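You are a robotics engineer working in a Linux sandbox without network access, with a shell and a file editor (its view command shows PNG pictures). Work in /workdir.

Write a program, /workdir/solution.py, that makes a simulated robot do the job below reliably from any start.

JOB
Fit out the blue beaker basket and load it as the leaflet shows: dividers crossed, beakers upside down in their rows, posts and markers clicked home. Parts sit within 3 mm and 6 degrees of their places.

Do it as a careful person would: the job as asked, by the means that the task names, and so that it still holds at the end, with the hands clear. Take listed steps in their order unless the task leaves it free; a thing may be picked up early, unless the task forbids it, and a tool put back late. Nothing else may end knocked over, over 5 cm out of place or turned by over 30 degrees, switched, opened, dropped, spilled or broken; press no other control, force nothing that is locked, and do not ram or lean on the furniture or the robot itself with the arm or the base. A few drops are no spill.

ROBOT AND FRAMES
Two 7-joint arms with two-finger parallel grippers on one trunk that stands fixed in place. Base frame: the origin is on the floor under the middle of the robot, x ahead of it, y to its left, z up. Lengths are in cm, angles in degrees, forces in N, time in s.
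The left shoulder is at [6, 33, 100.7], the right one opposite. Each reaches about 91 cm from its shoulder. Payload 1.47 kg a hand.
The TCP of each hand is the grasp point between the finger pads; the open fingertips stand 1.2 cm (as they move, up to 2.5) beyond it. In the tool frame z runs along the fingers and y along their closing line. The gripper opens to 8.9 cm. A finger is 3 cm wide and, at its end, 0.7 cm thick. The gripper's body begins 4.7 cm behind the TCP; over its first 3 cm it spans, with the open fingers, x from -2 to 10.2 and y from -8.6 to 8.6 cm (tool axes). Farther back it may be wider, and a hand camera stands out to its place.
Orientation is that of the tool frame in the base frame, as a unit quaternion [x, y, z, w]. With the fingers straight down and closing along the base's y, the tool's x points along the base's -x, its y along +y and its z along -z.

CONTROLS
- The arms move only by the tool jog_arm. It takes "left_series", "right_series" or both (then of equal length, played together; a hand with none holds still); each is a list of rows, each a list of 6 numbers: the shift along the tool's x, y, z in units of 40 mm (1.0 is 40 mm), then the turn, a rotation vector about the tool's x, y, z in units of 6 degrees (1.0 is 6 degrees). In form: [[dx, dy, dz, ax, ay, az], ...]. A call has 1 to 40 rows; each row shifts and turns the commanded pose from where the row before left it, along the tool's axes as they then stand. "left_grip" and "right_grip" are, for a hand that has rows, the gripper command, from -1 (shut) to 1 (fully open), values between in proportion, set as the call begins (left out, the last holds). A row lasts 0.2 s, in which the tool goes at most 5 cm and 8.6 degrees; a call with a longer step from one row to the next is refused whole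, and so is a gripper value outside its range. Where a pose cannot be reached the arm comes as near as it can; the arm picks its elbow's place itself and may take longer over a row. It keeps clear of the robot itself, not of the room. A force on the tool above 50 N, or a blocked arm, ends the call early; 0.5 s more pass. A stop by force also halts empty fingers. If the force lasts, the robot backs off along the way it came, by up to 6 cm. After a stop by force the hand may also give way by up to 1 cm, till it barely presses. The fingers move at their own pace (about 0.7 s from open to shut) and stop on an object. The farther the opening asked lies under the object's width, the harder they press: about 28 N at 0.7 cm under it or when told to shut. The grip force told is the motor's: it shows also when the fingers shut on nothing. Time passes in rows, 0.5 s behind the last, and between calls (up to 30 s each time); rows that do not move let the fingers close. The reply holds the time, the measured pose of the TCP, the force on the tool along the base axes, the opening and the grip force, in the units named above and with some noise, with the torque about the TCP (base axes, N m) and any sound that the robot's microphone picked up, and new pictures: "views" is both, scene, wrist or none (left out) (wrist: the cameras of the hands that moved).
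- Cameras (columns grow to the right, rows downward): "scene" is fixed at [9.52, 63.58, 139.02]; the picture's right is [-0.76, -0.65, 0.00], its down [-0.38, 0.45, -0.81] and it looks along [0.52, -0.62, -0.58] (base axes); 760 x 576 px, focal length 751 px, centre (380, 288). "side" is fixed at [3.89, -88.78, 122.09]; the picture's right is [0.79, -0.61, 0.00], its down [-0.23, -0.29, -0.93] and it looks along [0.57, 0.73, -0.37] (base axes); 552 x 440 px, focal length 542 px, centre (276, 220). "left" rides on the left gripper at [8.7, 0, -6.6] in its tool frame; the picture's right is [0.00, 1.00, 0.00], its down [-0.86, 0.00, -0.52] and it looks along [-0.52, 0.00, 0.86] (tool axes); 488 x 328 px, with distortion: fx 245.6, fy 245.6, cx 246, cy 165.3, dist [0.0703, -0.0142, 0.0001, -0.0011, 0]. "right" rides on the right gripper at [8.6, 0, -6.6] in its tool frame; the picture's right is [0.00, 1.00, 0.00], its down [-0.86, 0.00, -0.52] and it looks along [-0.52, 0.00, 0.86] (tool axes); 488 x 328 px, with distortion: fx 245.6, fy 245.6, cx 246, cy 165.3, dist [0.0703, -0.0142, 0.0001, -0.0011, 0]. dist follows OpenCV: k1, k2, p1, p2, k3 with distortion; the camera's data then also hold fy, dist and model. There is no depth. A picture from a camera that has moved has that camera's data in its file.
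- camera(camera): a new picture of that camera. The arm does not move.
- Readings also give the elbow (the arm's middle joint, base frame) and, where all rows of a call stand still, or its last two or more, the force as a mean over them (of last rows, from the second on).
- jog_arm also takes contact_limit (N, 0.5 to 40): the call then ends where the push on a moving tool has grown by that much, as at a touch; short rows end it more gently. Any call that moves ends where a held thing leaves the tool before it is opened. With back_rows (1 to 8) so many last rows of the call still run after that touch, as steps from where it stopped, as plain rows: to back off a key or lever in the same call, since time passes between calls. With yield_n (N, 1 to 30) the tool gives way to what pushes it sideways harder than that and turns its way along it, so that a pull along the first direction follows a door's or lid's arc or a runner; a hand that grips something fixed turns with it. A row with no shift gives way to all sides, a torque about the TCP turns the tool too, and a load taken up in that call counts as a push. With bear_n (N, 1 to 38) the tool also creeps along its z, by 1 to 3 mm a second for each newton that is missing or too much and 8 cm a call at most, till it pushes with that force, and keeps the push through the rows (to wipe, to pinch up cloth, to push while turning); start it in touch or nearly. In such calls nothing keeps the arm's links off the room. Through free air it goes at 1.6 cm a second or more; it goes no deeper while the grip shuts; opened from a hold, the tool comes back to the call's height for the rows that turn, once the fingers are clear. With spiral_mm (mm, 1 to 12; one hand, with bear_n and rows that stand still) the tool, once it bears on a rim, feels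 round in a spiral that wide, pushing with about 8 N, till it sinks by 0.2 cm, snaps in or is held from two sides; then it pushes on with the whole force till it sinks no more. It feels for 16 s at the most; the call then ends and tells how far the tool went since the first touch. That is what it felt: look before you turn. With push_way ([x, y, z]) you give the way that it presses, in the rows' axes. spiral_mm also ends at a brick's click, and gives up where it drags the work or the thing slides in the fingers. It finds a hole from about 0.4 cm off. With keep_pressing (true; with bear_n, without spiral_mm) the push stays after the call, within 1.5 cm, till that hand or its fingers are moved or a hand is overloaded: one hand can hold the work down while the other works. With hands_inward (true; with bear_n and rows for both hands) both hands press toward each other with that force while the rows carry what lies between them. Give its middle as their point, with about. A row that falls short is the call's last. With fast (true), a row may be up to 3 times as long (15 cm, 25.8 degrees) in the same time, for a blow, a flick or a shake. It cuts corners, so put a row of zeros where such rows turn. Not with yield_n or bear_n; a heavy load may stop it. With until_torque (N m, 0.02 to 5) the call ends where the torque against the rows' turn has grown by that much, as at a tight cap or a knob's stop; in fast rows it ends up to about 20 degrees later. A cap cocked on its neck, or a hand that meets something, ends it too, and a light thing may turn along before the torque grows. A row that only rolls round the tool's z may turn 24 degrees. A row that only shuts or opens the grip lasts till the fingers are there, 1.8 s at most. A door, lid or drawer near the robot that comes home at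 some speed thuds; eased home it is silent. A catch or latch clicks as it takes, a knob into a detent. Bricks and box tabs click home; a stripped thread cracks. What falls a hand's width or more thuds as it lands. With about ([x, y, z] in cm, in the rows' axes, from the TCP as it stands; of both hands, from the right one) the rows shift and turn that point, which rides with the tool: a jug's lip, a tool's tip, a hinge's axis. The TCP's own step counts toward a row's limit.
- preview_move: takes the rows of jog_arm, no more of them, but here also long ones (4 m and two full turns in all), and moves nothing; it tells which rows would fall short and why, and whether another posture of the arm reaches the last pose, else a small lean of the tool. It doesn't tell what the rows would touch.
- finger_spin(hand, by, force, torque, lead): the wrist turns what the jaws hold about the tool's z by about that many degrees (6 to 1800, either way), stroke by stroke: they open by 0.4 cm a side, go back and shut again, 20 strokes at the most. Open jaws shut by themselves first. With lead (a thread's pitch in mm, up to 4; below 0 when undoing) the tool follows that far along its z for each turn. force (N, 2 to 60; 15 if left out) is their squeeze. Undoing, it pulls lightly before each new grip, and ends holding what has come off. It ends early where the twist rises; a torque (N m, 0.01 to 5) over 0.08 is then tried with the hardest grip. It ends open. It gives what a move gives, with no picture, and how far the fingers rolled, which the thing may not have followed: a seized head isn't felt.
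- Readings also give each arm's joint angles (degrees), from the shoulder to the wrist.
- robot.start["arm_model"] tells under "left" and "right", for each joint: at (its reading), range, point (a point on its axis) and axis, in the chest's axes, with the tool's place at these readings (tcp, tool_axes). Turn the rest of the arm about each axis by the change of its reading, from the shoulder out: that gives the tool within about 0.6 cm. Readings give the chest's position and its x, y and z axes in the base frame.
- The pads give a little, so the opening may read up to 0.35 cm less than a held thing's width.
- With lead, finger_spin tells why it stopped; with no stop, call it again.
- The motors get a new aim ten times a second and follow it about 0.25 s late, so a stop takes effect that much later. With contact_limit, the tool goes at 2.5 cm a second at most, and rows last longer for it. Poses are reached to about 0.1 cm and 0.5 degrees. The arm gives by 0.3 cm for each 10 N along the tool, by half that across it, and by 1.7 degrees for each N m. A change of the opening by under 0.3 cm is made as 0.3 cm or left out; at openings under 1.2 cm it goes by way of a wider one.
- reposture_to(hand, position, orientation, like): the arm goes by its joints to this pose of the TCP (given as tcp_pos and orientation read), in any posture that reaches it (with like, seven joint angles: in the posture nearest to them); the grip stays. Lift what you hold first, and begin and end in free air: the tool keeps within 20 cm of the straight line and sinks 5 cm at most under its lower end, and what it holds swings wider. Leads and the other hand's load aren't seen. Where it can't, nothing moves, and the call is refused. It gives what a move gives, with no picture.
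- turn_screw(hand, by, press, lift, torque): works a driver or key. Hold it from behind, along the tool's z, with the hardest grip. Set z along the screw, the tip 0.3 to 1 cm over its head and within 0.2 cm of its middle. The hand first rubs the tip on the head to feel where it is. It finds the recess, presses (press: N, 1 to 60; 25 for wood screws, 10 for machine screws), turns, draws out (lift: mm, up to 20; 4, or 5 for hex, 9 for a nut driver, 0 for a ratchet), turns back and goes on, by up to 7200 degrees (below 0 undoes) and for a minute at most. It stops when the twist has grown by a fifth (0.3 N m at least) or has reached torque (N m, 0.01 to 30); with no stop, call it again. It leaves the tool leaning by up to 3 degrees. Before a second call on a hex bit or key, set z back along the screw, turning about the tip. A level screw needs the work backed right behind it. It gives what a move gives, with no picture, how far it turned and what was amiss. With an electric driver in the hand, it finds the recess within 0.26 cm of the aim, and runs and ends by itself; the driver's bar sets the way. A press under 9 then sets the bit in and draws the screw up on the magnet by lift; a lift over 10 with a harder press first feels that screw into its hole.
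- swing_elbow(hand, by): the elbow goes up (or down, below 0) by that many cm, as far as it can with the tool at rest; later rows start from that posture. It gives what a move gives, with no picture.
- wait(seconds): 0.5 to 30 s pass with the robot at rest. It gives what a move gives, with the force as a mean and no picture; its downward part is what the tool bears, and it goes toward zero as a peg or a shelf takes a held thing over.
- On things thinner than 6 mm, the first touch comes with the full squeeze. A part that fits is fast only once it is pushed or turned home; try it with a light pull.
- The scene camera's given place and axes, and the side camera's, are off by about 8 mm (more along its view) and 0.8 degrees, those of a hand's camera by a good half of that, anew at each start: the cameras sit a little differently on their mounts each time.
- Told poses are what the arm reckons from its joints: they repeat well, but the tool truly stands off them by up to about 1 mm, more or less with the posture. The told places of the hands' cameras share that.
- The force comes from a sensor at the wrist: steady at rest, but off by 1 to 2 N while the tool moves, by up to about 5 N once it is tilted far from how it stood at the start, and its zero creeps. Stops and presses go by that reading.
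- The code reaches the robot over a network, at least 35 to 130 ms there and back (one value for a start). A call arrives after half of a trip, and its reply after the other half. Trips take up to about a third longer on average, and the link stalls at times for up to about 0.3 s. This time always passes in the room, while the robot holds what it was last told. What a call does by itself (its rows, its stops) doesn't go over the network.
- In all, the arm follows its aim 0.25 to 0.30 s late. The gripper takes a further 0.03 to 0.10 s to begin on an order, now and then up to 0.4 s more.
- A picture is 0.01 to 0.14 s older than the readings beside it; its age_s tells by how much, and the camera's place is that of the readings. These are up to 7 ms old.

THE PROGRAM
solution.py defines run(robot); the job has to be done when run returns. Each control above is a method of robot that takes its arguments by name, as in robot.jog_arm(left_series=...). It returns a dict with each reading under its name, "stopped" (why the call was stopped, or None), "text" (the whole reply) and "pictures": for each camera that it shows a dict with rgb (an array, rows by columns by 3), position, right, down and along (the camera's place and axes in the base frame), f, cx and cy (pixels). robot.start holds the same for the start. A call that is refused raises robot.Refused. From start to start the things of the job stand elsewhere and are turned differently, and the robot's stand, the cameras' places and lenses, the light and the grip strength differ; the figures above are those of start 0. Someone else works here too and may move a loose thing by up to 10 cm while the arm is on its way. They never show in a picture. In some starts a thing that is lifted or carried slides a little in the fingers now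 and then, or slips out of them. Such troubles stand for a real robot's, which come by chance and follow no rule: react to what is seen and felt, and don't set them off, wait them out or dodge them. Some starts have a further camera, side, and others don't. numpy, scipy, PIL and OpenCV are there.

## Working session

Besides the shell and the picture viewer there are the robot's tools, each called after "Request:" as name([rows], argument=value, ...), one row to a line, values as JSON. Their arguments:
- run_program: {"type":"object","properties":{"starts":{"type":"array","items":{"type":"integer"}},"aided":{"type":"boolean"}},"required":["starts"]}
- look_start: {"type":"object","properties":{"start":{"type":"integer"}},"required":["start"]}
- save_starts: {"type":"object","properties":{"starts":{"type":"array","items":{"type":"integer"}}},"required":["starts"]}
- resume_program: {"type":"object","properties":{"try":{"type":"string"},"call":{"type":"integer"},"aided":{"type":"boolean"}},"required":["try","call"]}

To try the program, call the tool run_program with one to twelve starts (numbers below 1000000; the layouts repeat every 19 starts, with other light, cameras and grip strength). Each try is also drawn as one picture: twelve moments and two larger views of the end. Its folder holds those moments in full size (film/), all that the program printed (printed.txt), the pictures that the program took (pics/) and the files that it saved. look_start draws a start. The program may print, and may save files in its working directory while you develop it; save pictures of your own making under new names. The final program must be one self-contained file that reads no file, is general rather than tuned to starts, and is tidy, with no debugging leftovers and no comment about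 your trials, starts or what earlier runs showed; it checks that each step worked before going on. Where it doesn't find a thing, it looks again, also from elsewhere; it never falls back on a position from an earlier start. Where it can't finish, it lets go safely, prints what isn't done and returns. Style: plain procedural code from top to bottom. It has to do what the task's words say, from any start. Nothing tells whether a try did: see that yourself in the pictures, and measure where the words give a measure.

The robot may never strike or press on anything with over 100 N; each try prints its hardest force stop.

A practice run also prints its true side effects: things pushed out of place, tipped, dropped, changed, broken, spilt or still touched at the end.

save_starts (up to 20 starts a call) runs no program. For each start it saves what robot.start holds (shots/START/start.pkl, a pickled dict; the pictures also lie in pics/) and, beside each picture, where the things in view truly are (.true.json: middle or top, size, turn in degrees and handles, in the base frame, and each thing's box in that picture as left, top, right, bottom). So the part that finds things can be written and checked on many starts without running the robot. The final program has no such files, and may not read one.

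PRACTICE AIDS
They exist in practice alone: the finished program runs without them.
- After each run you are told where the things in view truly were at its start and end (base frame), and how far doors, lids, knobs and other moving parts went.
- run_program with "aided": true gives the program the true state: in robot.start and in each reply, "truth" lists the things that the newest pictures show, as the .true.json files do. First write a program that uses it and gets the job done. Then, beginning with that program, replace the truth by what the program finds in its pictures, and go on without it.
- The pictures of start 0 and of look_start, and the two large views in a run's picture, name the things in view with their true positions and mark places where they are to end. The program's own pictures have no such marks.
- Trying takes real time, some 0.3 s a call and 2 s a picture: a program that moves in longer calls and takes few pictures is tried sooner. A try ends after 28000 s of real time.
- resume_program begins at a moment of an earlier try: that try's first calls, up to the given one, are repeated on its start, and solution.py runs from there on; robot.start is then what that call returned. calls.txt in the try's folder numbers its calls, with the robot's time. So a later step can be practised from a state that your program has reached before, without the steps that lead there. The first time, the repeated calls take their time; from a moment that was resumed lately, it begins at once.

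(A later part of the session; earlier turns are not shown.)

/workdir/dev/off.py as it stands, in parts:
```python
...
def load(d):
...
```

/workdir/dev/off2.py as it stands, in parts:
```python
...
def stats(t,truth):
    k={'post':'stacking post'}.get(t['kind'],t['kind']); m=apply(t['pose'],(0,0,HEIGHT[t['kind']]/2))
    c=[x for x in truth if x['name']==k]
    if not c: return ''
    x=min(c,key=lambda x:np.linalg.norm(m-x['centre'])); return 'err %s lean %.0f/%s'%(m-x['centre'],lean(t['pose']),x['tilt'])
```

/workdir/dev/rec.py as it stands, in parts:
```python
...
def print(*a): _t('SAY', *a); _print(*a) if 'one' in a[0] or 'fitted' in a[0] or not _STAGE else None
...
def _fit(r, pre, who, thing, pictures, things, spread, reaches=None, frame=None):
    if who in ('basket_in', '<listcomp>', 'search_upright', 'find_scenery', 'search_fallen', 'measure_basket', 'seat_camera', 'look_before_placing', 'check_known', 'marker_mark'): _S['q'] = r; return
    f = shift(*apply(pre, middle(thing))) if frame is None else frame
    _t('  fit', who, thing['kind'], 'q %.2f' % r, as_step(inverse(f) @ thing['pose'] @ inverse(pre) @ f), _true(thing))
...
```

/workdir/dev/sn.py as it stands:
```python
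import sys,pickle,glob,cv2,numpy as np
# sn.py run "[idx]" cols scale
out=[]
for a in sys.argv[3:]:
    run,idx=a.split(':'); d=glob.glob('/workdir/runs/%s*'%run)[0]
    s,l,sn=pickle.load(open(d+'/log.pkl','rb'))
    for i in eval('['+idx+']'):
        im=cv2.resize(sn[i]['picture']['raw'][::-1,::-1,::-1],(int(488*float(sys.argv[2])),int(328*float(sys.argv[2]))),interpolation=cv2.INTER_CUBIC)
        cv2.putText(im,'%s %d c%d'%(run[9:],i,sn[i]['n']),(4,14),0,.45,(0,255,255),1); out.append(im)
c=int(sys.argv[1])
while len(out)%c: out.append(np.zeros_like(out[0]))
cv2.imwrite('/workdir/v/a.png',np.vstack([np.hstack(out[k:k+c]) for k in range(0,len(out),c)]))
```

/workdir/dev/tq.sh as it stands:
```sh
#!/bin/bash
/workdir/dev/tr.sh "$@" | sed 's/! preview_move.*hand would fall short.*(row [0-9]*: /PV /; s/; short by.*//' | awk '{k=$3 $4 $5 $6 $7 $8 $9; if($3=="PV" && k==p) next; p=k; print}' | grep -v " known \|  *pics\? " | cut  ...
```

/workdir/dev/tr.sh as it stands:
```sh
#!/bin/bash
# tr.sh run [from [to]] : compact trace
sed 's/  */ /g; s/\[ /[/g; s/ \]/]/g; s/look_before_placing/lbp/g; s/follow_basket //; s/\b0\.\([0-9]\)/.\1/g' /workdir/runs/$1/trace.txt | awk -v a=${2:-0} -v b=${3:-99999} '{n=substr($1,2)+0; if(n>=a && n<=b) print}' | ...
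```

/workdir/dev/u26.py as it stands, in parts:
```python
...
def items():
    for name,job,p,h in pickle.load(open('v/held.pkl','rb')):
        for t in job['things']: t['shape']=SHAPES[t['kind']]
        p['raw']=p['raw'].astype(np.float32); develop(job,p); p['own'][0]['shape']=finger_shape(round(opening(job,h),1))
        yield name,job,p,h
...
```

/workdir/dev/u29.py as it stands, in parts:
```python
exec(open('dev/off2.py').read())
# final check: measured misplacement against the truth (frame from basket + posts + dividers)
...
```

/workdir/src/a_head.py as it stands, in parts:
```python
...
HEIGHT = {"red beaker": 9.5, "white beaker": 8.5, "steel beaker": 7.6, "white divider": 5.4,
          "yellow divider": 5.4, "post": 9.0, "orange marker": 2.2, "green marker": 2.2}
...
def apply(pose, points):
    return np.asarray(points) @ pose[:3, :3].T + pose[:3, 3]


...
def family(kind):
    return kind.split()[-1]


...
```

View /workdir/runs/020_start111/film.png

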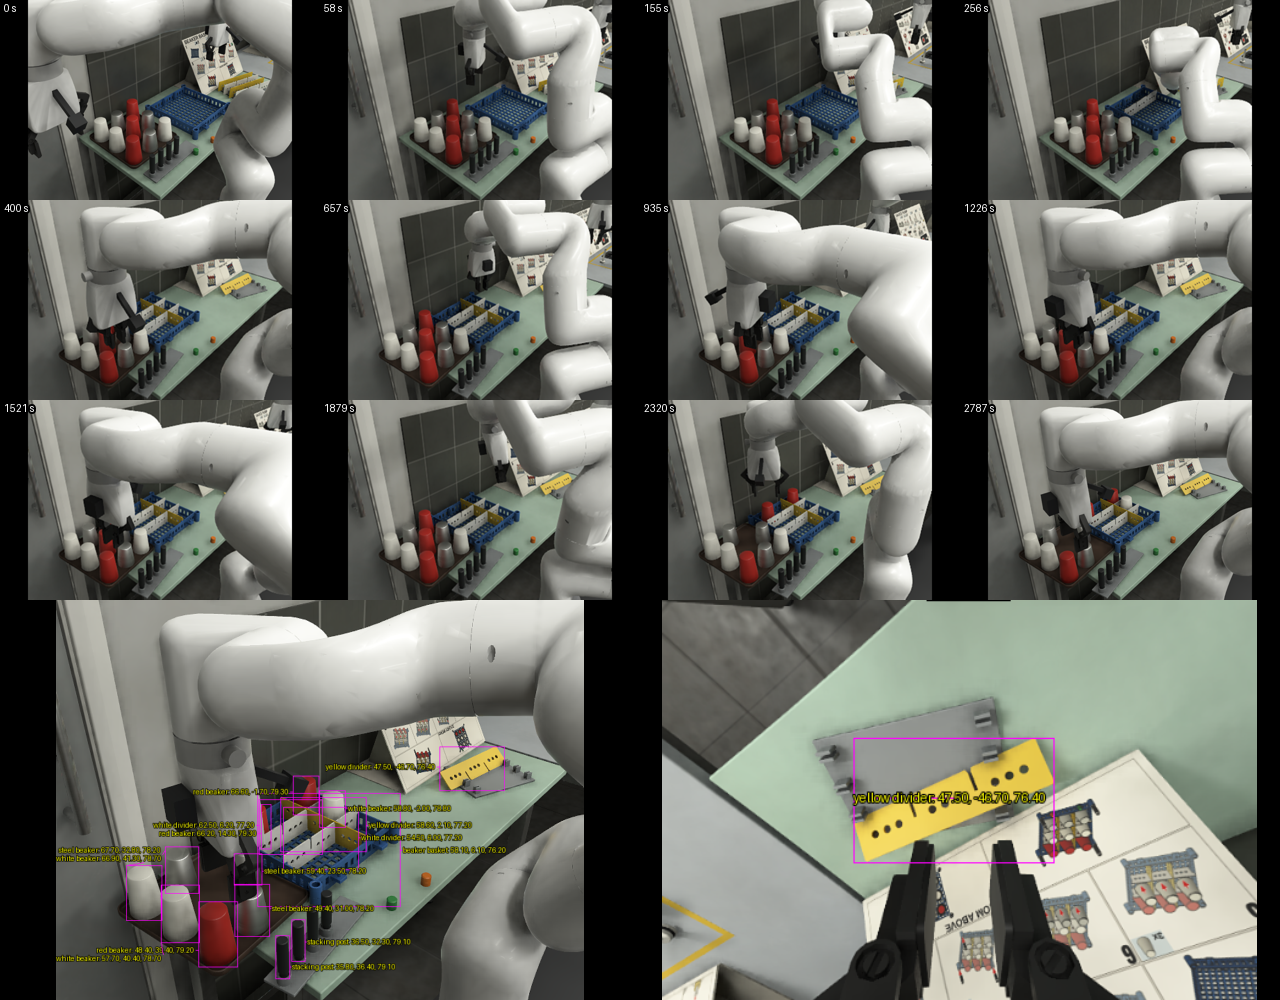

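```bash
cd /workdir && cat > dev/calls.py <<'EOF'
import pickle,glob,sys,numpy as np
np.set_printoptions(suppress=True,precision=1,linewidth=200)
s,l,sn=pickle.load(open(glob.glob('/workdir/runs/%s*'%sys.argv[1])[0]+'/log.pkl','rb'))
for i in range(int(sys.argv[2])-1,int(sys.argv[3])):
    n,k,r=l[i]
    h='left' if 'left_series' in k else 'right' if 'right_series' in k else k.get('hand') or k.get('camera')
    if n=='preview_move' or h not in('left','right'): print(i+1,n,h); continue
    if n=='camera':
        print(i+1,n,h,[j for j,e in enumerate(sn) if e['n']==i+1],[ (t['name'],t['centre']) for t in r.get('truth') or [] if t['name'] in sys.argv[4:]]); continue
    print(i+1,n[:5],h[0],len(k.get(h+'_series',[])),{a:round(b,2) for a,b in k.items() if isinstance(b,(int,float))},r[h+'_tcp_pos'],'F',r[h+'_ft_force'],'w',r[h+'_width'],'el',np.array(r[h+'_elbow']),'j',np.array(r[h+'_joint angles']).astype(int),str(r.get('stopped'))[:30] if r.get('stopped') else '',r.get('heard') or '')
EOF
python dev/calls.py 020_start111 176 204 "beaker basket" "yellow divider"; dev/tr.sh 020_start111 176 186
```

```text
176 jog_a r 1 {} [41.09, -44.78, 85.48] F [-0.1, -0.2, -0.1] w 0.29 el [  4.3 -41.2 129.3] j [ 44 -18 -63 145 -22  45 -73]  
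177 jog_a r 16 {} [52.27, -13.88, 85.52] F [0.1, -0.1, 0.0] w 0.29 el [ 14.5 -21.  126.6] j [  71   22  -52  117   23   51 -174]  
178 jog_a r 1 {} [52.25, -13.88, 85.09] F [-0.1, -0.1, 0.0] w 0.29 el [ 14.8 -21.1 126.5] j [  69   22  -50  117   22   50 -173]  
179 camera right [28] [('beaker basket', [51.7, -10.0, 76.2]), ('yellow divider', [48.6, -47.2, 77.3]), ('yellow divider', [52.2, -13.9, 83.9])]
180 preview_move left
181 jog_a l 1 {} [44.79, 5.73, 104.54] F [-0.4, -0.6, -0.3] w 2.2 el [  4.2  33.4 130.4] j [ 25 -13   5 123  15  54 138]  
182 camera left [29] [('beaker basket', [51.7, -10.0, 76.2]), ('yellow divider', [48.6, -47.2, 77.3]), ('yellow divider', [52.2, -13.9, 83.9])]
183 jog_a r 20 {'contact_limit': 7} [52.16, -14.03, 79.29] F [0.0, 0.3, 0.3] w 0.29 el [ 18.  -21.7 125.5] j [  52   24  -31  120   20   41 -172]  
184 jog_a r 9 {'contact_limit': 5} [52.17, -14.05, 78.36] F [0.2, 0.7, 1.2] w 0.29 el [ 18.8 -21.9 125.2] j [  49   25  -28  119   19   40 -172] stopped in row 9 (right hand): 
185 jog_a r 1 {'right_grip': -0.51} [52.15, -14.05, 78.37] F [0.0, -0.1, 0.4] w 2.2 el [ 18.6 -21.9 125.3] j [  49   25  -28  120   19   39 -172]  
186 jog_a r 4 {} [52.17, -14.04, 82.73] F [0.2, -0.1, 0.1] w 2.2 el [ 16.9 -23.7 126.8] j [  51   19  -30  119   14   45 -168]  
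187 jog_a r 1 {'right_grip': -0.51} [52.16, -14.04, 82.75] F [0.2, -0.1, 0.1] w 2.2 el [ 16.9 -23.7 126.8] j [  51   19  -30  119   14   45 -168]  
188 preview_move right
189 jog_a r 1 {} [52.08, -14.03, 84.76] F [-0.1, 0.0, 0.4] w 2.2 el [ 16.1 -24.6 127.4] j [  51   17  -30  119   12   47 -167]  
190 jog_a r 2 {} [52.07, -14.04, 87.99] F [0.2, -0.1, 0.0] w 2.2 el [ 15.1 -25.9 128.1] j [  51   13  -31  117    9   52 -165]  
191 jog_a r 16 {} [48.69, -47.33, 87.98] F [0.4, -0.2, 0.0] w 2.2 el [ 12.8 -33.2 129.7] j [ 39   4 -58 129   5  47 -96]  
192 jog_a r 2 {} [48.7, -47.31, 84.8] F [0.2, 0.0, 0.1] w 2.2 el [ 15.2 -31.6 129. ] j [  36   10  -55  131   12   42 -101]  
193 preview_move right
194 preview_move left
195 camera right [30] [('beaker basket', [51.7, -10.1, 76.2]), ('yellow divider', [48.6, -47.2, 77.3]), ('yellow divider', [52.1, -14.1, 77.2])]
196 jog_a r 17 {'contact_limit': 4} [48.82, -47.14, 78.3] F [0.1, -0.3, 0.3] w 2.2 el [ 20.1 -29.7 126.7] j [  28   21  -45  132   26   34 -110]  
197 jog_a r 1 {'right_grip': -1.0} [48.88, -47.23, 78.28] F [0.3, 0.0, 0.5] w 0.29 el [ 20.1 -29.7 126.7] j [  27   21  -45  132   27   35 -110]  
198 jog_a r 5 {} [48.77, -47.22, 81.27] F [0.1, -0.1, 0.4] w 0.29 el [ 17.8 -30.5 127.9] j [  31   16  -49  132   20   38 -105]  
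199 preview_move right
200 jog_a r 1 {} [48.79, -47.17, 82.27] F [0.3, 0.0, 0.0] w 0.29 el [ 17.  -30.8 128.3] j [  32   14  -51  132   17   39 -104]  
201 jog_a r 1 {} [48.74, -47.21, 85.26] F [0.1, -0.1, -0.2] w 0.29 el [ 14.8 -31.8 129.1] j [ 37   9 -56 131  11  43 -99]  
202 jog_a r 16 {} [51.82, -5.93, 85.26] F [-0.2, -3.4, 0.0] w 0.33 el [ 16.2 -21.4 126.1] j [  58   22  -30  111   13   49 -159]  
203 jog_a r 1 {} [51.92, -5.95, 85.14] F [-0.6, -2.9, 5.4] w 0.33 el [ 16.3 -21.4 126.1] j [  58   22  -29  111   13   49 -159]  
204 camera right [31] [('beaker basket', [58.1, 6.1, 76.2]), ('yellow divider', [51.9, -6.1, 81.2]), ('yellow divider', [58.6, 2.1, 77.2])]
[179 333s] pic 28 right lbp
[179 333s] fit basket q .86 [-.02 -.16 0. 0. 0. .05] T [0. .07 .04] tilt 0/0
[182 334s] pic 29 left lbp
[182 334s] fit measure_in_hand yellow divider q .91 [.08 .02 -.11 -.15 -.66 -.05] T [.07 .04 .08] tilt 1/0
[183 339s] glide lead r 7 err [.11 -.09 .11] F [0. .3 .3] w .29
[184 342s] glide lead r 5 STOP err [.12 -.11 .48] F [.2 .7 1.2] w .29
[184 342s] SEAT True off [.06 -.09 -.02] F [.2 .7 1.2] []
[186 345s] done put None
[186 345s] WORK yellow divider 1
[186 345s] TAKE yellow divider right tilt 0->0 yaw -107->0 w .3 cost .8(.0) from [48.7 -47.3 77.4] to [52. -5.9 74.5]
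```

```bash
cd /workdir && python dev/sn.py 2 1.4 020_start111:28,29,31,32; python - <<'EOF'
import pickle
s,l,sn=pickle.load(open('/workdir/runs/020_start111/log.pkl','rb'))
for i in (31,32): print([t for t in sn[i]['truth'] if t['name']=='yellow divider'])
print(l[201][2]['text'])
EOF
```

```text
[{'name': 'yellow divider', 'centre': [51.9, -6.1, 81.2], 'size': [24.1, 0.3, 5.4], 'yaw': 0.0, 'tilt': 2, 'foot_top_z': [78.5, 83.9]}, {'name': 'yellow divider', 'centre': [58.6, 2.1, 77.2], 'size': [24.1, 0.3, 5.4], 'yaw': 2.0, 'tilt': 0, 'foot_top_z': [74.5, 79.9]}]
[{'name': 'yellow divider', 'centre': [51.9, -6.1, 81.2], 'size': [24.1, 0.3, 5.4], 'yaw': 0.0, 'tilt': 2, 'foot_top_z': [78.5, 83.9]}, {'name': 'yellow divider', 'centre': [58.6, 2.1, 77.2], 'size': [24.1, 0.3, 5.4], 'yaw': 2.0, 'tilt': 0, 'foot_top_z': [74.5, 79.9]}]
clock: 365.6
left_tcp_pos: [44.81, 5.75, 104.54]
left_orientation: [0.527, 0.832, -0.094, 0.146]
left_ft_force: [-0.3, -0.6, -0.2]
left_wrist_torque: [0.07, -0.05, 0.0]
left_width: 2.2
left_grasp_force: 0.1
left_joint angles: [25.1, -13.6, 5.1, 123.8, 15.5, 54.1, 138.2]
left_elbow: [4.2, 33.4, 130.39]
right_tcp_pos: [51.82, -5.93, 85.26]
right_orientation: [-0.003, 1.0, -0.003, 0.003]
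right_ft_force: [-0.2, -3.4, 0.0]
right_wrist_torque: [-0.15, 0.02, -0.1]
right_width: 0.33
right_grasp_force: 24.9
right_joint angles: [58.3, 22.1, -30.0, 111.5, 13.7, 49.9, -159.1]
right_elbow: [16.22, -21.41, 126.11]
right joints allow a turn about the tool's z of: [360.0, -20.0]
chest position: [0.0, -0.03, 100.71]
chest axes: [[1.0, 0.0001, 0.0], [-0.0001, 1.0, 0.0001], [0.0, -0.0001, 1.0]]
```

View /workdir/v/a.png

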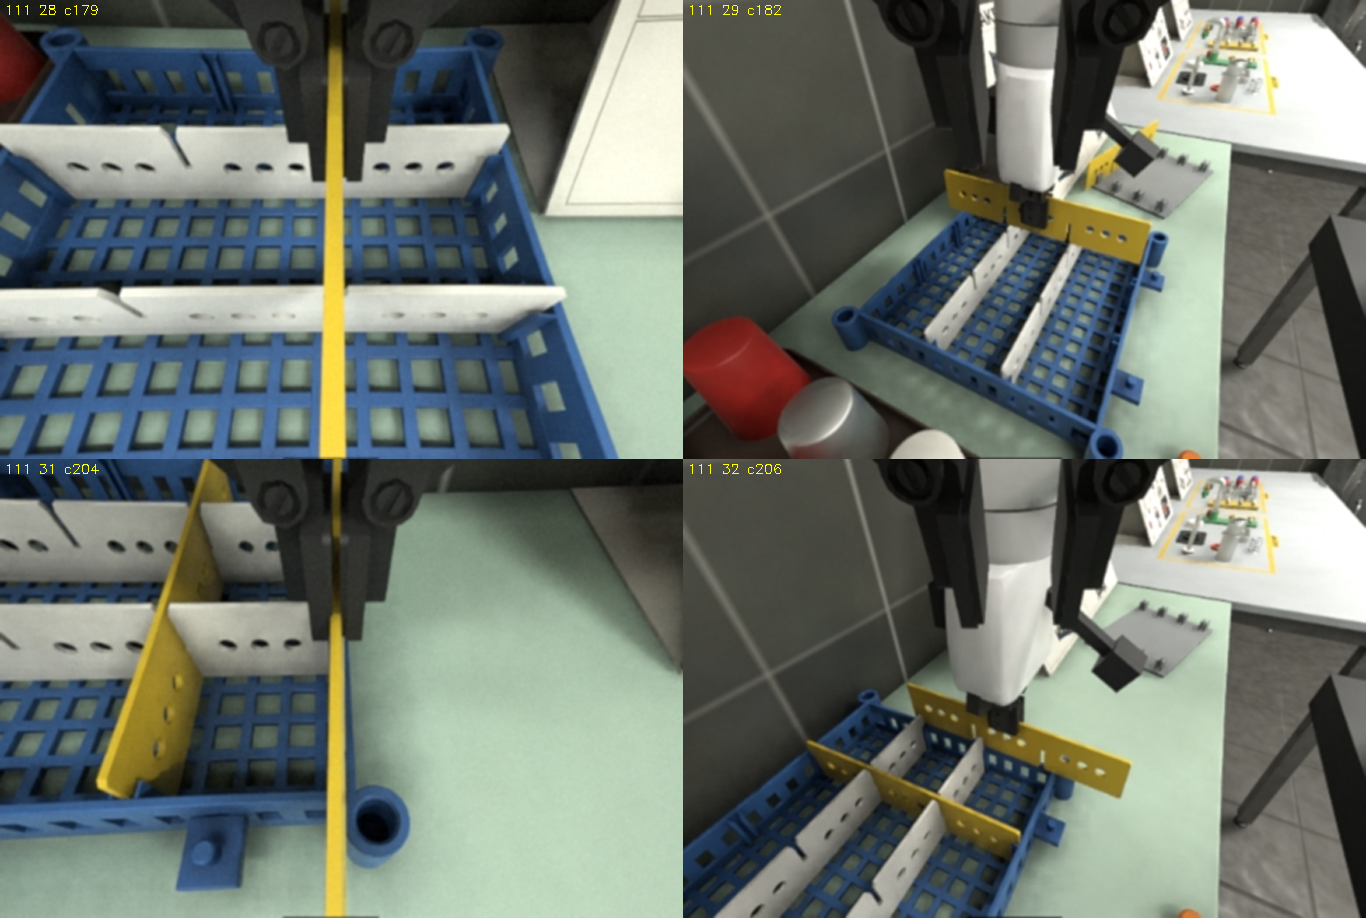

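```bash
cd /workdir && cat > dev/u30.py <<'EOF'
exec(open('dev/off2.py').read())
from collections import defaultdict
D=defaultdict(list)
for d in sorted(glob.glob('runs/0[0-9][0-9]_*')):
    if int(d[5:8])<5: continue
    try: s,l,sn=pickle.load(open(d+'/log.pkl','rb'))
    except Exception: continue
    last=None
    for i,e in enumerate(sn):
        if e.get('who')=='take': last=i
        if e.get('who')=='look_before_placing' and last==i-1 or (e.get('who')=='look_before_placing' and last is not None and last==i-1):
            for kind,pose,held,*_ in e['things']:
                if held and kind in HEIGHT:
                    m=apply(pose,(0,0,HEIGHT[kind]/2)); c=[t for t in e['truth'] or [] if t['name']==kind.replace('post','stacking post')]
                    if c and e['width'][e['camera']]>0.15:
                        t=min(c,key=lambda t:np.linalg.norm(m-t['centre'])); dd=np.array(t['centre'])-m
                        if np.linalg.norm(dd)<6: D[family(kind)].append((dd[2],np.linalg.norm(dd[:2]),t['tilt'],d[5:],e['n']))
for k,v in D.items():
    a=np.array([x[0] for x in v]); print(k,len(v),'n<-0.3',(a<-.3).sum(),'n<-0.6',(a<-.6).sum())
    print('  ',[(round(x[0],1),round(x[1],1),x[2],x[3],x[4]) for x in sorted(v)[:9]])
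EOF
python dev/u30.py | sed 's/np.float64//g'
```

```text
divider 235 n<-0.3 16 n<-0.6 6
   [((-3.0), (0.2), 2, '020_start111', 204), ((-1.5), (0.0), 0, '018_start23', 120), ((-1.2), (0.1), 0, '011_start40', 84), ((-0.7), (0.1), 0, '008_start24', 127), ((-0.7), (0.0), 0, '014_start9', 111), ((-0.6), (0.1), 1, '011_start30', 147), ((-0.6), (0.1), 0, '017_start31', 120), ((-0.5), (0.2), 0, '008_start35', 227), ((-0.5), (0.1), 0, '020_start110', 60)]
beaker 571 n<-0.3 11 n<-0.6 3
   [((-1.7), (2.9), 143, '018_start23', 267), ((-0.8), (0.1), 180, '015_start74', 417), ((-0.8), (0.2), 179, '011_start35', 311), ((-0.5), (0.1), 180, '018_start21', 222), ((-0.5), (0.1), 179, '008_start24', 254), ((-0.5), (0.1), 180, '018_start29', 329), ((-0.4), (0.0), 180, '014_start7', 309), ((-0.3), (0.2), 179, '014_start14', 368), ((-0.3), (0.1), 180, '015_start68', 276)]
post 110 n<-0.3 1 n<-0.6 1
   [((-0.9), (0.2), 0, '020_start105', 738), ((-0.2), (0.1), 0, '018_start21', 387), ((-0.2), (0.1), 0, '017_start39', 422), ((-0.1), (0.0), 1, '018_start21', 469), ((-0.1), (0.1), 1, '017_start36', 501), ((-0.1), (0.0), 0, '018_start33', 403), ((-0.1), (0.0), 0, '017_start76', 426), ((-0.1), (0.0), 0, '017_start36', 476), ((-0.1), (0.1), 0, '020_start107', 768)]
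```

```bash
cd /workdir && dev/tq.sh 020_start105 320 470 | head -60; echo ======; dev/tq.sh 020_start109 120 290 | grep -v "^\S* \S* \.[0-9]" | head -40
```

```text
[320 594s] .84 [52.3 -7.4 74.6] [-.02 -.98 .17] T [.08 -.03 .09] tilt 98/80
[320 594s] .84 [52.3 -7.4 74.6] [-.02 -.98 .17] T [.08 -.03 .09] tilt 98/80
[320 594s] .84 [52.3 -7.4 74.6] [-.02 -.98 .17] T [.08 -.03 .09] tilt 98/80
[320 594s] openings -2.14 [-.02 -.98 .17]
[320 594s] openings 16.37 [.02 .98 -.17]
[320 594s] settled [52.28 -7.43 74.59] [.02 .98 -.17] T [.08 -.03 .09] tilt 98/100
[320 594s] WORK yellow divider 3
[320 594s] TAKE yellow divider right tilt 9->9 yaw -1->-1 w 5.4 cost 3.9(1.3) from [52.3 -7.4 74.6] to relay
[326 608s] fit take yellow divider q .90 [-.01 -.03 -.03 1.03 .21 .2] T [.07 -.06 .06] tilt 98/99
[327 613s] glide take r 4 STOP err [.07 .26 .38] F [.6 -.1 .8] w 6.73
[328 614s] grip r .0 22.1
[328 614s] TROUBLE take lost
[328 614s] SAY yellow divider: lost
[330 617s] FORGET recover yellow divider [52.3 -7.5 74.6]
[346 642s] fit basket q .77 [.02 .05 0. 0. 0. -.03] T [.03 .01 -.04] tilt 0/0
[346 642s] fit basket q .77 [0. 0. 0. 0. 0. 0.] T [.03 .01 -.04] tilt 0/0
[361 672s] upright yellow divider 1
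[361 672s] .83 [52.5 -6.5 74.2] [-.1 .99 -.03] T [-.07 -.02 .08] tilt 90/92
[361 672s] .83 [52.5 -6.5 74.2] [-.1 .99 -.03] T [-.07 -.02 .08] tilt 90/92
[361 672s] .83 [52.5 -6.5 74.2] [-.1 .99 -.03] T [-.07 -.02 .08] tilt 90/92
[377 718s] .83 [52.6 -6.5 74.2] [.1 -.99 .02] T [-.02 -.03 .11] tilt 90/89
[377 718s] .82 [52.6 -6.5 74.2] [.1 -.99 .02] T [-.02 -.04 .11] tilt 90/89
[377 718s] .82 [52.6 -6.5 74.2] [.1 -.99 .02] T [-.02 -.04 .11] tilt 90/89
[377 718s] openings -1.73 [.1 -.99 .02]
[377 718s] openings 16.36 [-.1 .99 -.02]
[377 718s] settled [52.58 -6.53 74.21] [-.1 .99 -.02] T [-.02 -.03 .11] tilt 90/91
[377 718s] WORK yellow divider 4
[377 718s] SAY yellow divider: out of reach
[377 718s] FORGET recover yellow divider [52.6 -6.5 74.2]
[392 755s] fit basket q .78 [-.02 .03 0. 0. 0. -.06] T [.01 -.06 -.04] tilt 0/0
[392 755s] fit basket q .78 [-0. 0. 0. 0. 0. 0.] T [.01 -.06 -.04] tilt 0/0
[406 782s] upright yellow divider 1
[406 782s] .78 [52.5 -6.5 74.2] [-.1 .99 -.03] T [-.07 -.01 .07] tilt 90/92
[406 782s] .78 [52.5 -6.5 74.2] [-.1 .99 -.03] T [-.07 -.01 .07] tilt 90/92
[406 782s] .78 [52.5 -6.5 74.2] [-.1 .99 -.03] T [-.07 -0. .07] tilt 90/92
[422 830s] .83 [52.6 -6.5 74.2] [-.1 .99 -.04] T [-.05 -.02 .13] tilt 90/93
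[422 830s] .83 [52.6 -6.5 74.2] [.1 -.99 .04] T [-.05 -.01 .13] tilt 90/88
[422 830s] .83 [52.5 -6.5 74.2] [.1 -.99 .02] T [-.06 -.03 .1] tilt 90/89
[422 830s] openings 16.37 [-.1 .99 -.04]
[422 830s] openings -1.61 [.1 -.99 .04]
[422 830s] settled [52.55 -6.52 74.23] [-.1 .99 -.04] T [-.05 -.02 .13] tilt 90/93
[422 830s] WORK yellow divider 7
[422 830s] TAKE yellow divider right tilt 2->2 yaw 6->6 w 5.4 cost 5.3(1.3) from [52.6 -6.5 74.2] to relay
[428 844s] fit take yellow divider q .90 [.04 -.04 -.03 .63 .16 0.] T [-.01 -.06 .1] tilt 90/92
[429 849s] glide take r 4 STOP err [-.03 -.09 .31] F [-.3 -.6 1.8] w 6.63
[430 850s] grip r .0 21.9
[430 850s] TROUBLE take lost
[430 850s] SAY yellow divider: lost
[432 853s] FORGET recover yellow divider [52.6 -6.6 74.2]
[449 880s] fit basket q .76 [-.02 -0. 0. 0. 0. -.05] T [-.01 -.07 -.04] tilt 0/0
[449 880s] fit basket q .76 [0. -0. 0. 0. 0. -0.] T [-.01 -.07 -.04] tilt 0/0
[463 908s] upright yellow divider 1
[463 908s] .80 [52.6 -6.6 74.2] [-.08 1. -.01] T [.01 -0. .15] tilt 90/91
[463 908s] .80 [52.6 -6.6 74.2] [-.08 1. -.01] T [.01 -.01 .15] tilt 90/91
[463 908s] .80 [52.6 -6.6 74.2] [-.08 1. -.01] T [.01 -0. .15] tilt 90/91
======
[120 233s] done put None
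[120 233s] WORK white divider 1
[120 233s] TAKE white divider right tilt 0->0 yaw -79->-90 w .3 cost 1.3(.0) from [40.1 -36.8 77.3] to [53.1 0. 74.5]
[129 241s] fit take white divider q .88 [.04 0. 0. 0. 0. -.12] T [.03 .12 -.03] tilt 0/0
[131 246s] grip r .27 25.0
[136 252s] ! jog_arm {'stopped': 'the held thing left the tool'}
[136 252s] glide follow r STOP err [-7.27 -20.51 -.16] F [.2 .6 .1] w .0
[136 252s] travel carry right ng left the tool; the commanded pose is now the measured one [53.06 .06 84.88]
[136 252s] TROUBLE put lost
[136 252s] SAY white divider: lost
[138 254s] FORGET recover white divider [45.8 -20.5 84.2]
[155 283s] fit basket q .85 [.1 .17 0. 0. 0. .12] T [.01 -.02 -.04] tilt 0/0
[155 283s] fit basket q .85 [-0. -0. 0. 0. 0. -0.] T [.01 -.02 -.04] tilt 0/0
[169 311s] upright white divider 1
[180 344s] openings -.28 [-.8 -.21 -.57]
[180 344s] openings 12.06 [.8 .21 .57]
[180 344s] settled [45.23 -26.42 76.27] [.8 .21 .57] T [-.07 -.02 .07] tilt 56/56
[180 344s] WORK white divider 2
[180 344s] SAY white divider: out of reach
[180 344s] FORGET recover white divider [45.2 -26.4 76.3]
[195 379s] fit basket q .83 [.01 .04 0. 0. 0. .13] T [.02 .02 -.04] tilt 0/0
[195 379s] fit basket q .83 [0. 0. 0. 0. 0. 0.] T [.02 .02 -.04] tilt 0/0
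[207 408s] upright white divider 1
[218 440s] openings 12.03 [.79 .21 .57]
[218 440s] openings -.71 [-.79 -.21 -.57]
[218 440s] settled [45.22 -26.43 76.28] [.79 .21 .57] T [-.08 -.03 .08] tilt 56/55
[218 440s] WORK white divider 5
[218 440s] SAY white divider: out of reach
[218 440s] FORGET recover white divider [45.2 -26.4 76.3]
[232 472s] fit basket q .85 [-.01 -.05 0. 0. 0. -.08] T [.01 -.03 -.04] tilt 0/0
[232 472s] fit basket q .85 [-0. -0. 0. 0. 0. 0.] T [.01 -.03 -.04] tilt 0/0
[243 496s] upright white divider 1
[254 528s] openings 12.03 [.79 .21 .57]
[254 528s] openings -.73 [-.79 -.21 -.57]
[254 528s] settled [45.2 -26.45 76.22] [.79 .21 .57] T [-.1 -.05 .02] tilt 56/55
[254 528s] WORK white divider 8
[254 528s] SAY white divider: out of reach
[254 528s] FORGET recover white divider [45.2 -26.4 76.2]
[268 560s] fit basket q .85 [-.01 .01 0. 0. 0. .03] T [-0. -.02 -.04] tilt 0/0
[268 560s] fit basket q .85 [0. 0. 0. 0. 0. 0.] T [-0. -.02 -.04] tilt 0/0
```

```bash
cd /workdir && dev/tr.sh 020_start109 155 180 | grep -E "pics|fallen"; dev/tq.sh 020_start109 595 780 | grep -v "^\S* \S* \.[0-9]" | head -60; python dev/calls.py 020_start109 638 668 "beaker basket" | cut -c1-200
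```

```text
[155 283s] pics look_again [23, 24, 25, 26]
[169 311s] pics look_around [27, 28, 29, 30]
[169 311s] fallen white divider pics [27, 28, 29, 30, 23, 24, 25, 26] near [45.8 -20.5 84.2] 22
[180 344s] pics look_around [31, 32, 33]
[180 344s] fallen white divider pics [31, 32, 33, 27, 28, 29] near [45.2 -26.4 76.3] 15.4
[595 1067s] grip l .0 22.8
[595 1067s] STAGED DROP post [43.2 29.3 86.1]
[595 1067s] glide follow l STOP err [-1.09 42.36 0.] F [.1 .1 .2] w .0
[595 1067s] travel carry left the held thing left the tool [44.37 -13.16 87.29]
[595 1067s] TROUBLE put lost
[595 1067s] SAY post: lost
[597 1069s] FORGET recover post [43.2 29.3 86.1]
[615 1103s] fit basket q .59 [-.02 .05 0. 0. 0. .03] T [-.08 -.01 -.04] tilt 0/0
[615 1103s] fit basket q .58 [-0. -0. 0. 0. 0. 0.] T [-.08 -.01 -.04] tilt 0/0
[627 1132s] upright post 1
[638 1161s] settled [47.39 33.15 75.1] [-.02 -1. .02] T [-.01 .05 .1] tilt 90/89
[638 1161s] WORK post 2
[638 1161s] TAKE post left tilt 7->7 yaw 89->89 w 1.9 cost 2.9(1.4) from [47.4 33.2 75.1] to relay
[644 1183s] fit take post q .73 [.03 -.05 .03 .72 -.01 .13] T [.01 0. .13] tilt 90/90
[646 1193s] grip l 2.18 27.7
[647 1195s] PASS False (np.float64(.6), array([2.28, 0. , 2.72]), array([-0. , 0. , 8.2]))
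[651 1203s] glide follow l err [-.78 -.2 .02] F [-9.8 5.3 3.] w 2.18
[652 1204s] glide follow l err [-1.53 -.25 -.34] F [-16.7 8.1 1.5] w 2.21
[652 1204s] travel carry left the hand met something [50.28 -21.26 82.84]
[658 1209s] fit measure_in_hand post q .24 [-.09 -0. -.47 -.04 1.85 -.01] T [-.15 -.37 -.48] tilt 50/43
[658 1209s] fit measure_in_hand post q .37 [-.26 -.06 .04 .09 -2.58 .34] T [-.07 -.98 .08] tilt 50/75
[659 1213s] glide hand_over r 4 STOP err [.02 -1.74 1.56] F [.5 0. -1.] w 3.16
[661 1215s] TROUBLE hand_over the other hand missed it
[661 1215s] SAY post: the other hand missed it
[666 1228s] glide lead l 3 STOP err [.01 -.03 1.1] F [.2 .5 1.] w 1.87
[668 1230s] FORGET recover post [47.4 33.1 75.5]
[687 1265s] fit basket q .00 [-0. .01 0. 0. 0. -.01] T [-5.79 51.1 -.04] tilt 0/0
[687 1265s] rim .00
[687 1265s] fit find_basket_again basket q .00 [-.11 -.01 0. 0. 0. -.03] T [-.4 55.07 -.04] tilt 0/0
[687 1265s] fit find_basket_again basket q .00 [-.04 .04 0. 0. 0. 1.46] T [.42 53.64 -.04] tilt 0/0
[687 1265s] fit find_basket_again basket q .00 [.39 -.1 0. 0. 0. .02] T [-.64 55.49 -.04] tilt 0/0
[687 1265s] fit find_basket_again basket q .00 [-.11 .29 0. 0. 0. .33] T [.36 56.66 -.04] tilt 0/0
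[687 1265s] fit find_basket_again basket q .00 [-.14 -.17 0. 0. 0. -.25] T [-.42 53.9 -.04] tilt 0/0
[687 1265s] fit find_basket_again basket q .00 [-.09 -.13 0. 0. 0. -.15] T [.88 54.44 -.04] tilt 0/0
[687 1265s] fit basket q .00 [-.01 0. 0. 0. 0. -.03] T [-.43 53.91 -.04] tilt 0/0
[687 1265s] rim .00
[698 1294s] FORGET check_known white divider [45.1 -26.4 76.4]
[698 1294s] FORGET check_known red beaker [71.2 -4.7 79.2]
[698 1294s] FORGET check_known red beaker [70.9 3.4 79.2]
[698 1294s] FORGET check_known red beaker [70.6 11.4 79.2]
[698 1294s] FORGET check_known white beaker [63. -4.9 78.7]
[698 1294s] FORGET check_known white beaker [62.8 3.2 78.7]
[698 1294s] FORGET check_known white beaker [62.5 11.1 78.7]
[698 1294s] FORGET check_known steel beaker [55. -5.2 78.3]
[698 1294s] FORGET check_known steel beaker [54.8 2.8 78.3]
[698 1294s] FORGET check_known steel beaker [54.5 10.8 78.3]
[698 1294s] upright red beaker 3
[698 1294s] upright white beaker 3
[698 1294s] upright steel beaker 3
[698 1294s] upright post 1
[698 1294s] upright white divider 1
[720 1372s] settled [47.42 33.51 75.01] [.04 -1. 0.] T [.02 .01 .11] tilt 90/90
[739 1409s] upright red beaker 3
[739 1409s] upright white beaker 3
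[739 1409s] upright steel beaker 3
[739 1409s] upright white divider 1
[750 1458s] settled [54.37 -43.88 78.3] [.01 0. 1.] T [-.03 .02 0.] tilt 180/179
[762 1496s] WORK post 3
[762 1496s] TAKE post right tilt 39->50 yaw -88->-88 w 1.9 cost 5.9(1.0) from [47.4 33.6 74.9] to [50.2 -10.6 76.]
[768 1510s] fit take post q .81 [.01 -.13 .03 .43 .03 -0.] T [.03 -.07 .05] tilt 90/90
638 camera left [114] [('beaker basket', [57.2, 0.2, 76.2])]
639 jog_a l 1 {'left_grip': -0.28} [49.12, 32.54, 88.43] F [0.3, 0.1, 0.0] w 3.2 el [ 10.8  32.9 130.1] j [ -7   0   8 132   0  48 -19]  
640 preview_move left
641 jog_a l 16 {} [46.15, 35.0, 88.1] F [0.4, 0.2, 0.2] w 3.2 el [  5.8  32.4 130.5] j [ -9 -10   5 145   4  37 -98]  
642 jog_a l 2 {} [46.24, 34.95, 83.91] F [0.3, -0.2, 0.5] w 3.2 el [  8.9  32.9 130.3] j [ -8  -4   5 148   3  28 -97]  
643 preview_move left
644 camera left [115] [('beaker basket', [57.2, 0.2, 76.2])]
645 jog_a l 18 {'contact_limit': 4} [47.1, 34.89, 77.38] F [0.5, 0.2, 0.7] w 3.2 el [ 15.3  33.9 129. ] j [ -8   8   5 148   0  15 -94]  
646 jog_a l 1 {'left_grip': -1.0} [47.08, 34.87, 77.35] F [0.6, 0.1, 1.1] w 2.18 el [ 15.3  33.9 129. ] j [ -8   8   5 147   0  16 -93]  
647 jog_a l 6 {} [47.09, 34.89, 80.27] F [0.6, 0.3, -2.0] w 2.24 el [ 12.7  33.5 129.7] j [ -8   2   5 147   0  22 -94]  
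648 jog_a r 1 {'right_grip': -0.28} [32.95, -47.04, 104.7] F [-0.3, -0.3, -0.1] w 3.16 el [ -6.9 -31.4 127.5] j [-11 -35 -11 134  -7  80 -27]  
649 preview_move left
650 jog_a l 3 {} [47.05, 34.83, 87.27] F [0.3, 0.1, -2.2] w 2.41 el [  7.3  32.7 130.4] j [ -8  -7   5 144   2  36 -95]  
651 jog_a l 24 {} [49.5, -21.46, 87.48] F [-9.8, 5.3, 3.0] w 2.18 el [ 25.2  22.5 120.9] j [ 21  38  30  98  40  21 -83]  
652 jog_a l 2 {} [48.75, -21.51, 82.5] F [-16.7, 8.1, 1.5] w 2.21 el [ 27.2  22.1 118.5] j [ 20  44  33  98  42  17 -88]  
653 preview_move left
654 jog_a l 2 {} [50.13, -21.28, 88.63] F [-0.5, 1.0, -1.4] w 2.21 el [ 25.   22.8 121.2] j [ 21  37  30  97  39  22 -82]  
655 preview_move right
656 jog_a r 16 {} [50.3, -32.17, 96.36] F [-0.1, 0.3, -0.2] w 3.16 el [ 13.2 -35.4 129.5] j [-15   4  -3 118  43  78  53]  
657 camera left [116] [('beaker basket', [62.9, -50.9, 76.2])]
658 camera right [117] [('beaker basket', [62.9, -50.9, 76.2])]
659 jog_a r 16 {'contact_limit': 4} [50.28, -28.36, 92.49] F [0.5, 0.0, -1.0] w 3.16 el [ 14.  -34.9 129.3] j [-12   6  -1 123  46  71  51] stopped in row 14 (right hand) 
660 jog_a r 1 {'right_grip': -0.28} [50.28, -28.4, 92.53] F [-0.1, 0.2, -0.6] w 3.16 el [ 14.  -34.9 129.3] j [-12   6  -1 123  46  71  51]  
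661 jog_a r 4 {} [50.29, -31.25, 95.59] F [-0.2, -0.3, -0.4] w 3.16 el [ 13.3 -35.3 129.5] j [-15   4  -3 120  43  77  52]  
662 jog_a l 4 {} [50.23, -21.01, 91.5] F [-1.4, 1.5, -0.7] w 2.11 el [ 24.   23.4 122.4] j [ 20  34  30  97  38  24 -79]  
663 preview_move left
664 jog_a l 24 {} [47.14, 34.96, 83.49] F [0.7, 0.0, -1.6] w 1.9 el [ 10.   33.1 130.2] j [-10  -2   7 146   3  28 -97]  
665 jog_a l 2 {} [47.15, 34.95, 80.52] F [0.1, 0.4, -1.1] w 1.9 el [ 12.5  33.5 129.7] j [-10   2   7 147   2  22 -96]  
666 jog_a l 13 {'contact_limit': 3} [47.16, 34.92, 77.75] F [0.2, 0.5, 1.0] w 1.87 el [ 15.   33.9 129.1] j [ -9   7   6 148   1  16 -95] stopped in row 12 (left hand): 
667 jog_a l 1 {'left_grip': -0.28} [47.16, 34.91, 77.75] F [0.4, 0.3, 0.3] w 3.23 el [ 15.   33.9 129.1] j [ -9   7   6 148   1  16 -95]  
668 jog_a l 4 {} [46.47, 34.9, 82.19] F [0.2, 0.0, 0.3] w 3.23 el [ 10.5  33.1 130.1] j [-10  -1   7 148   3  25 -96]  
```

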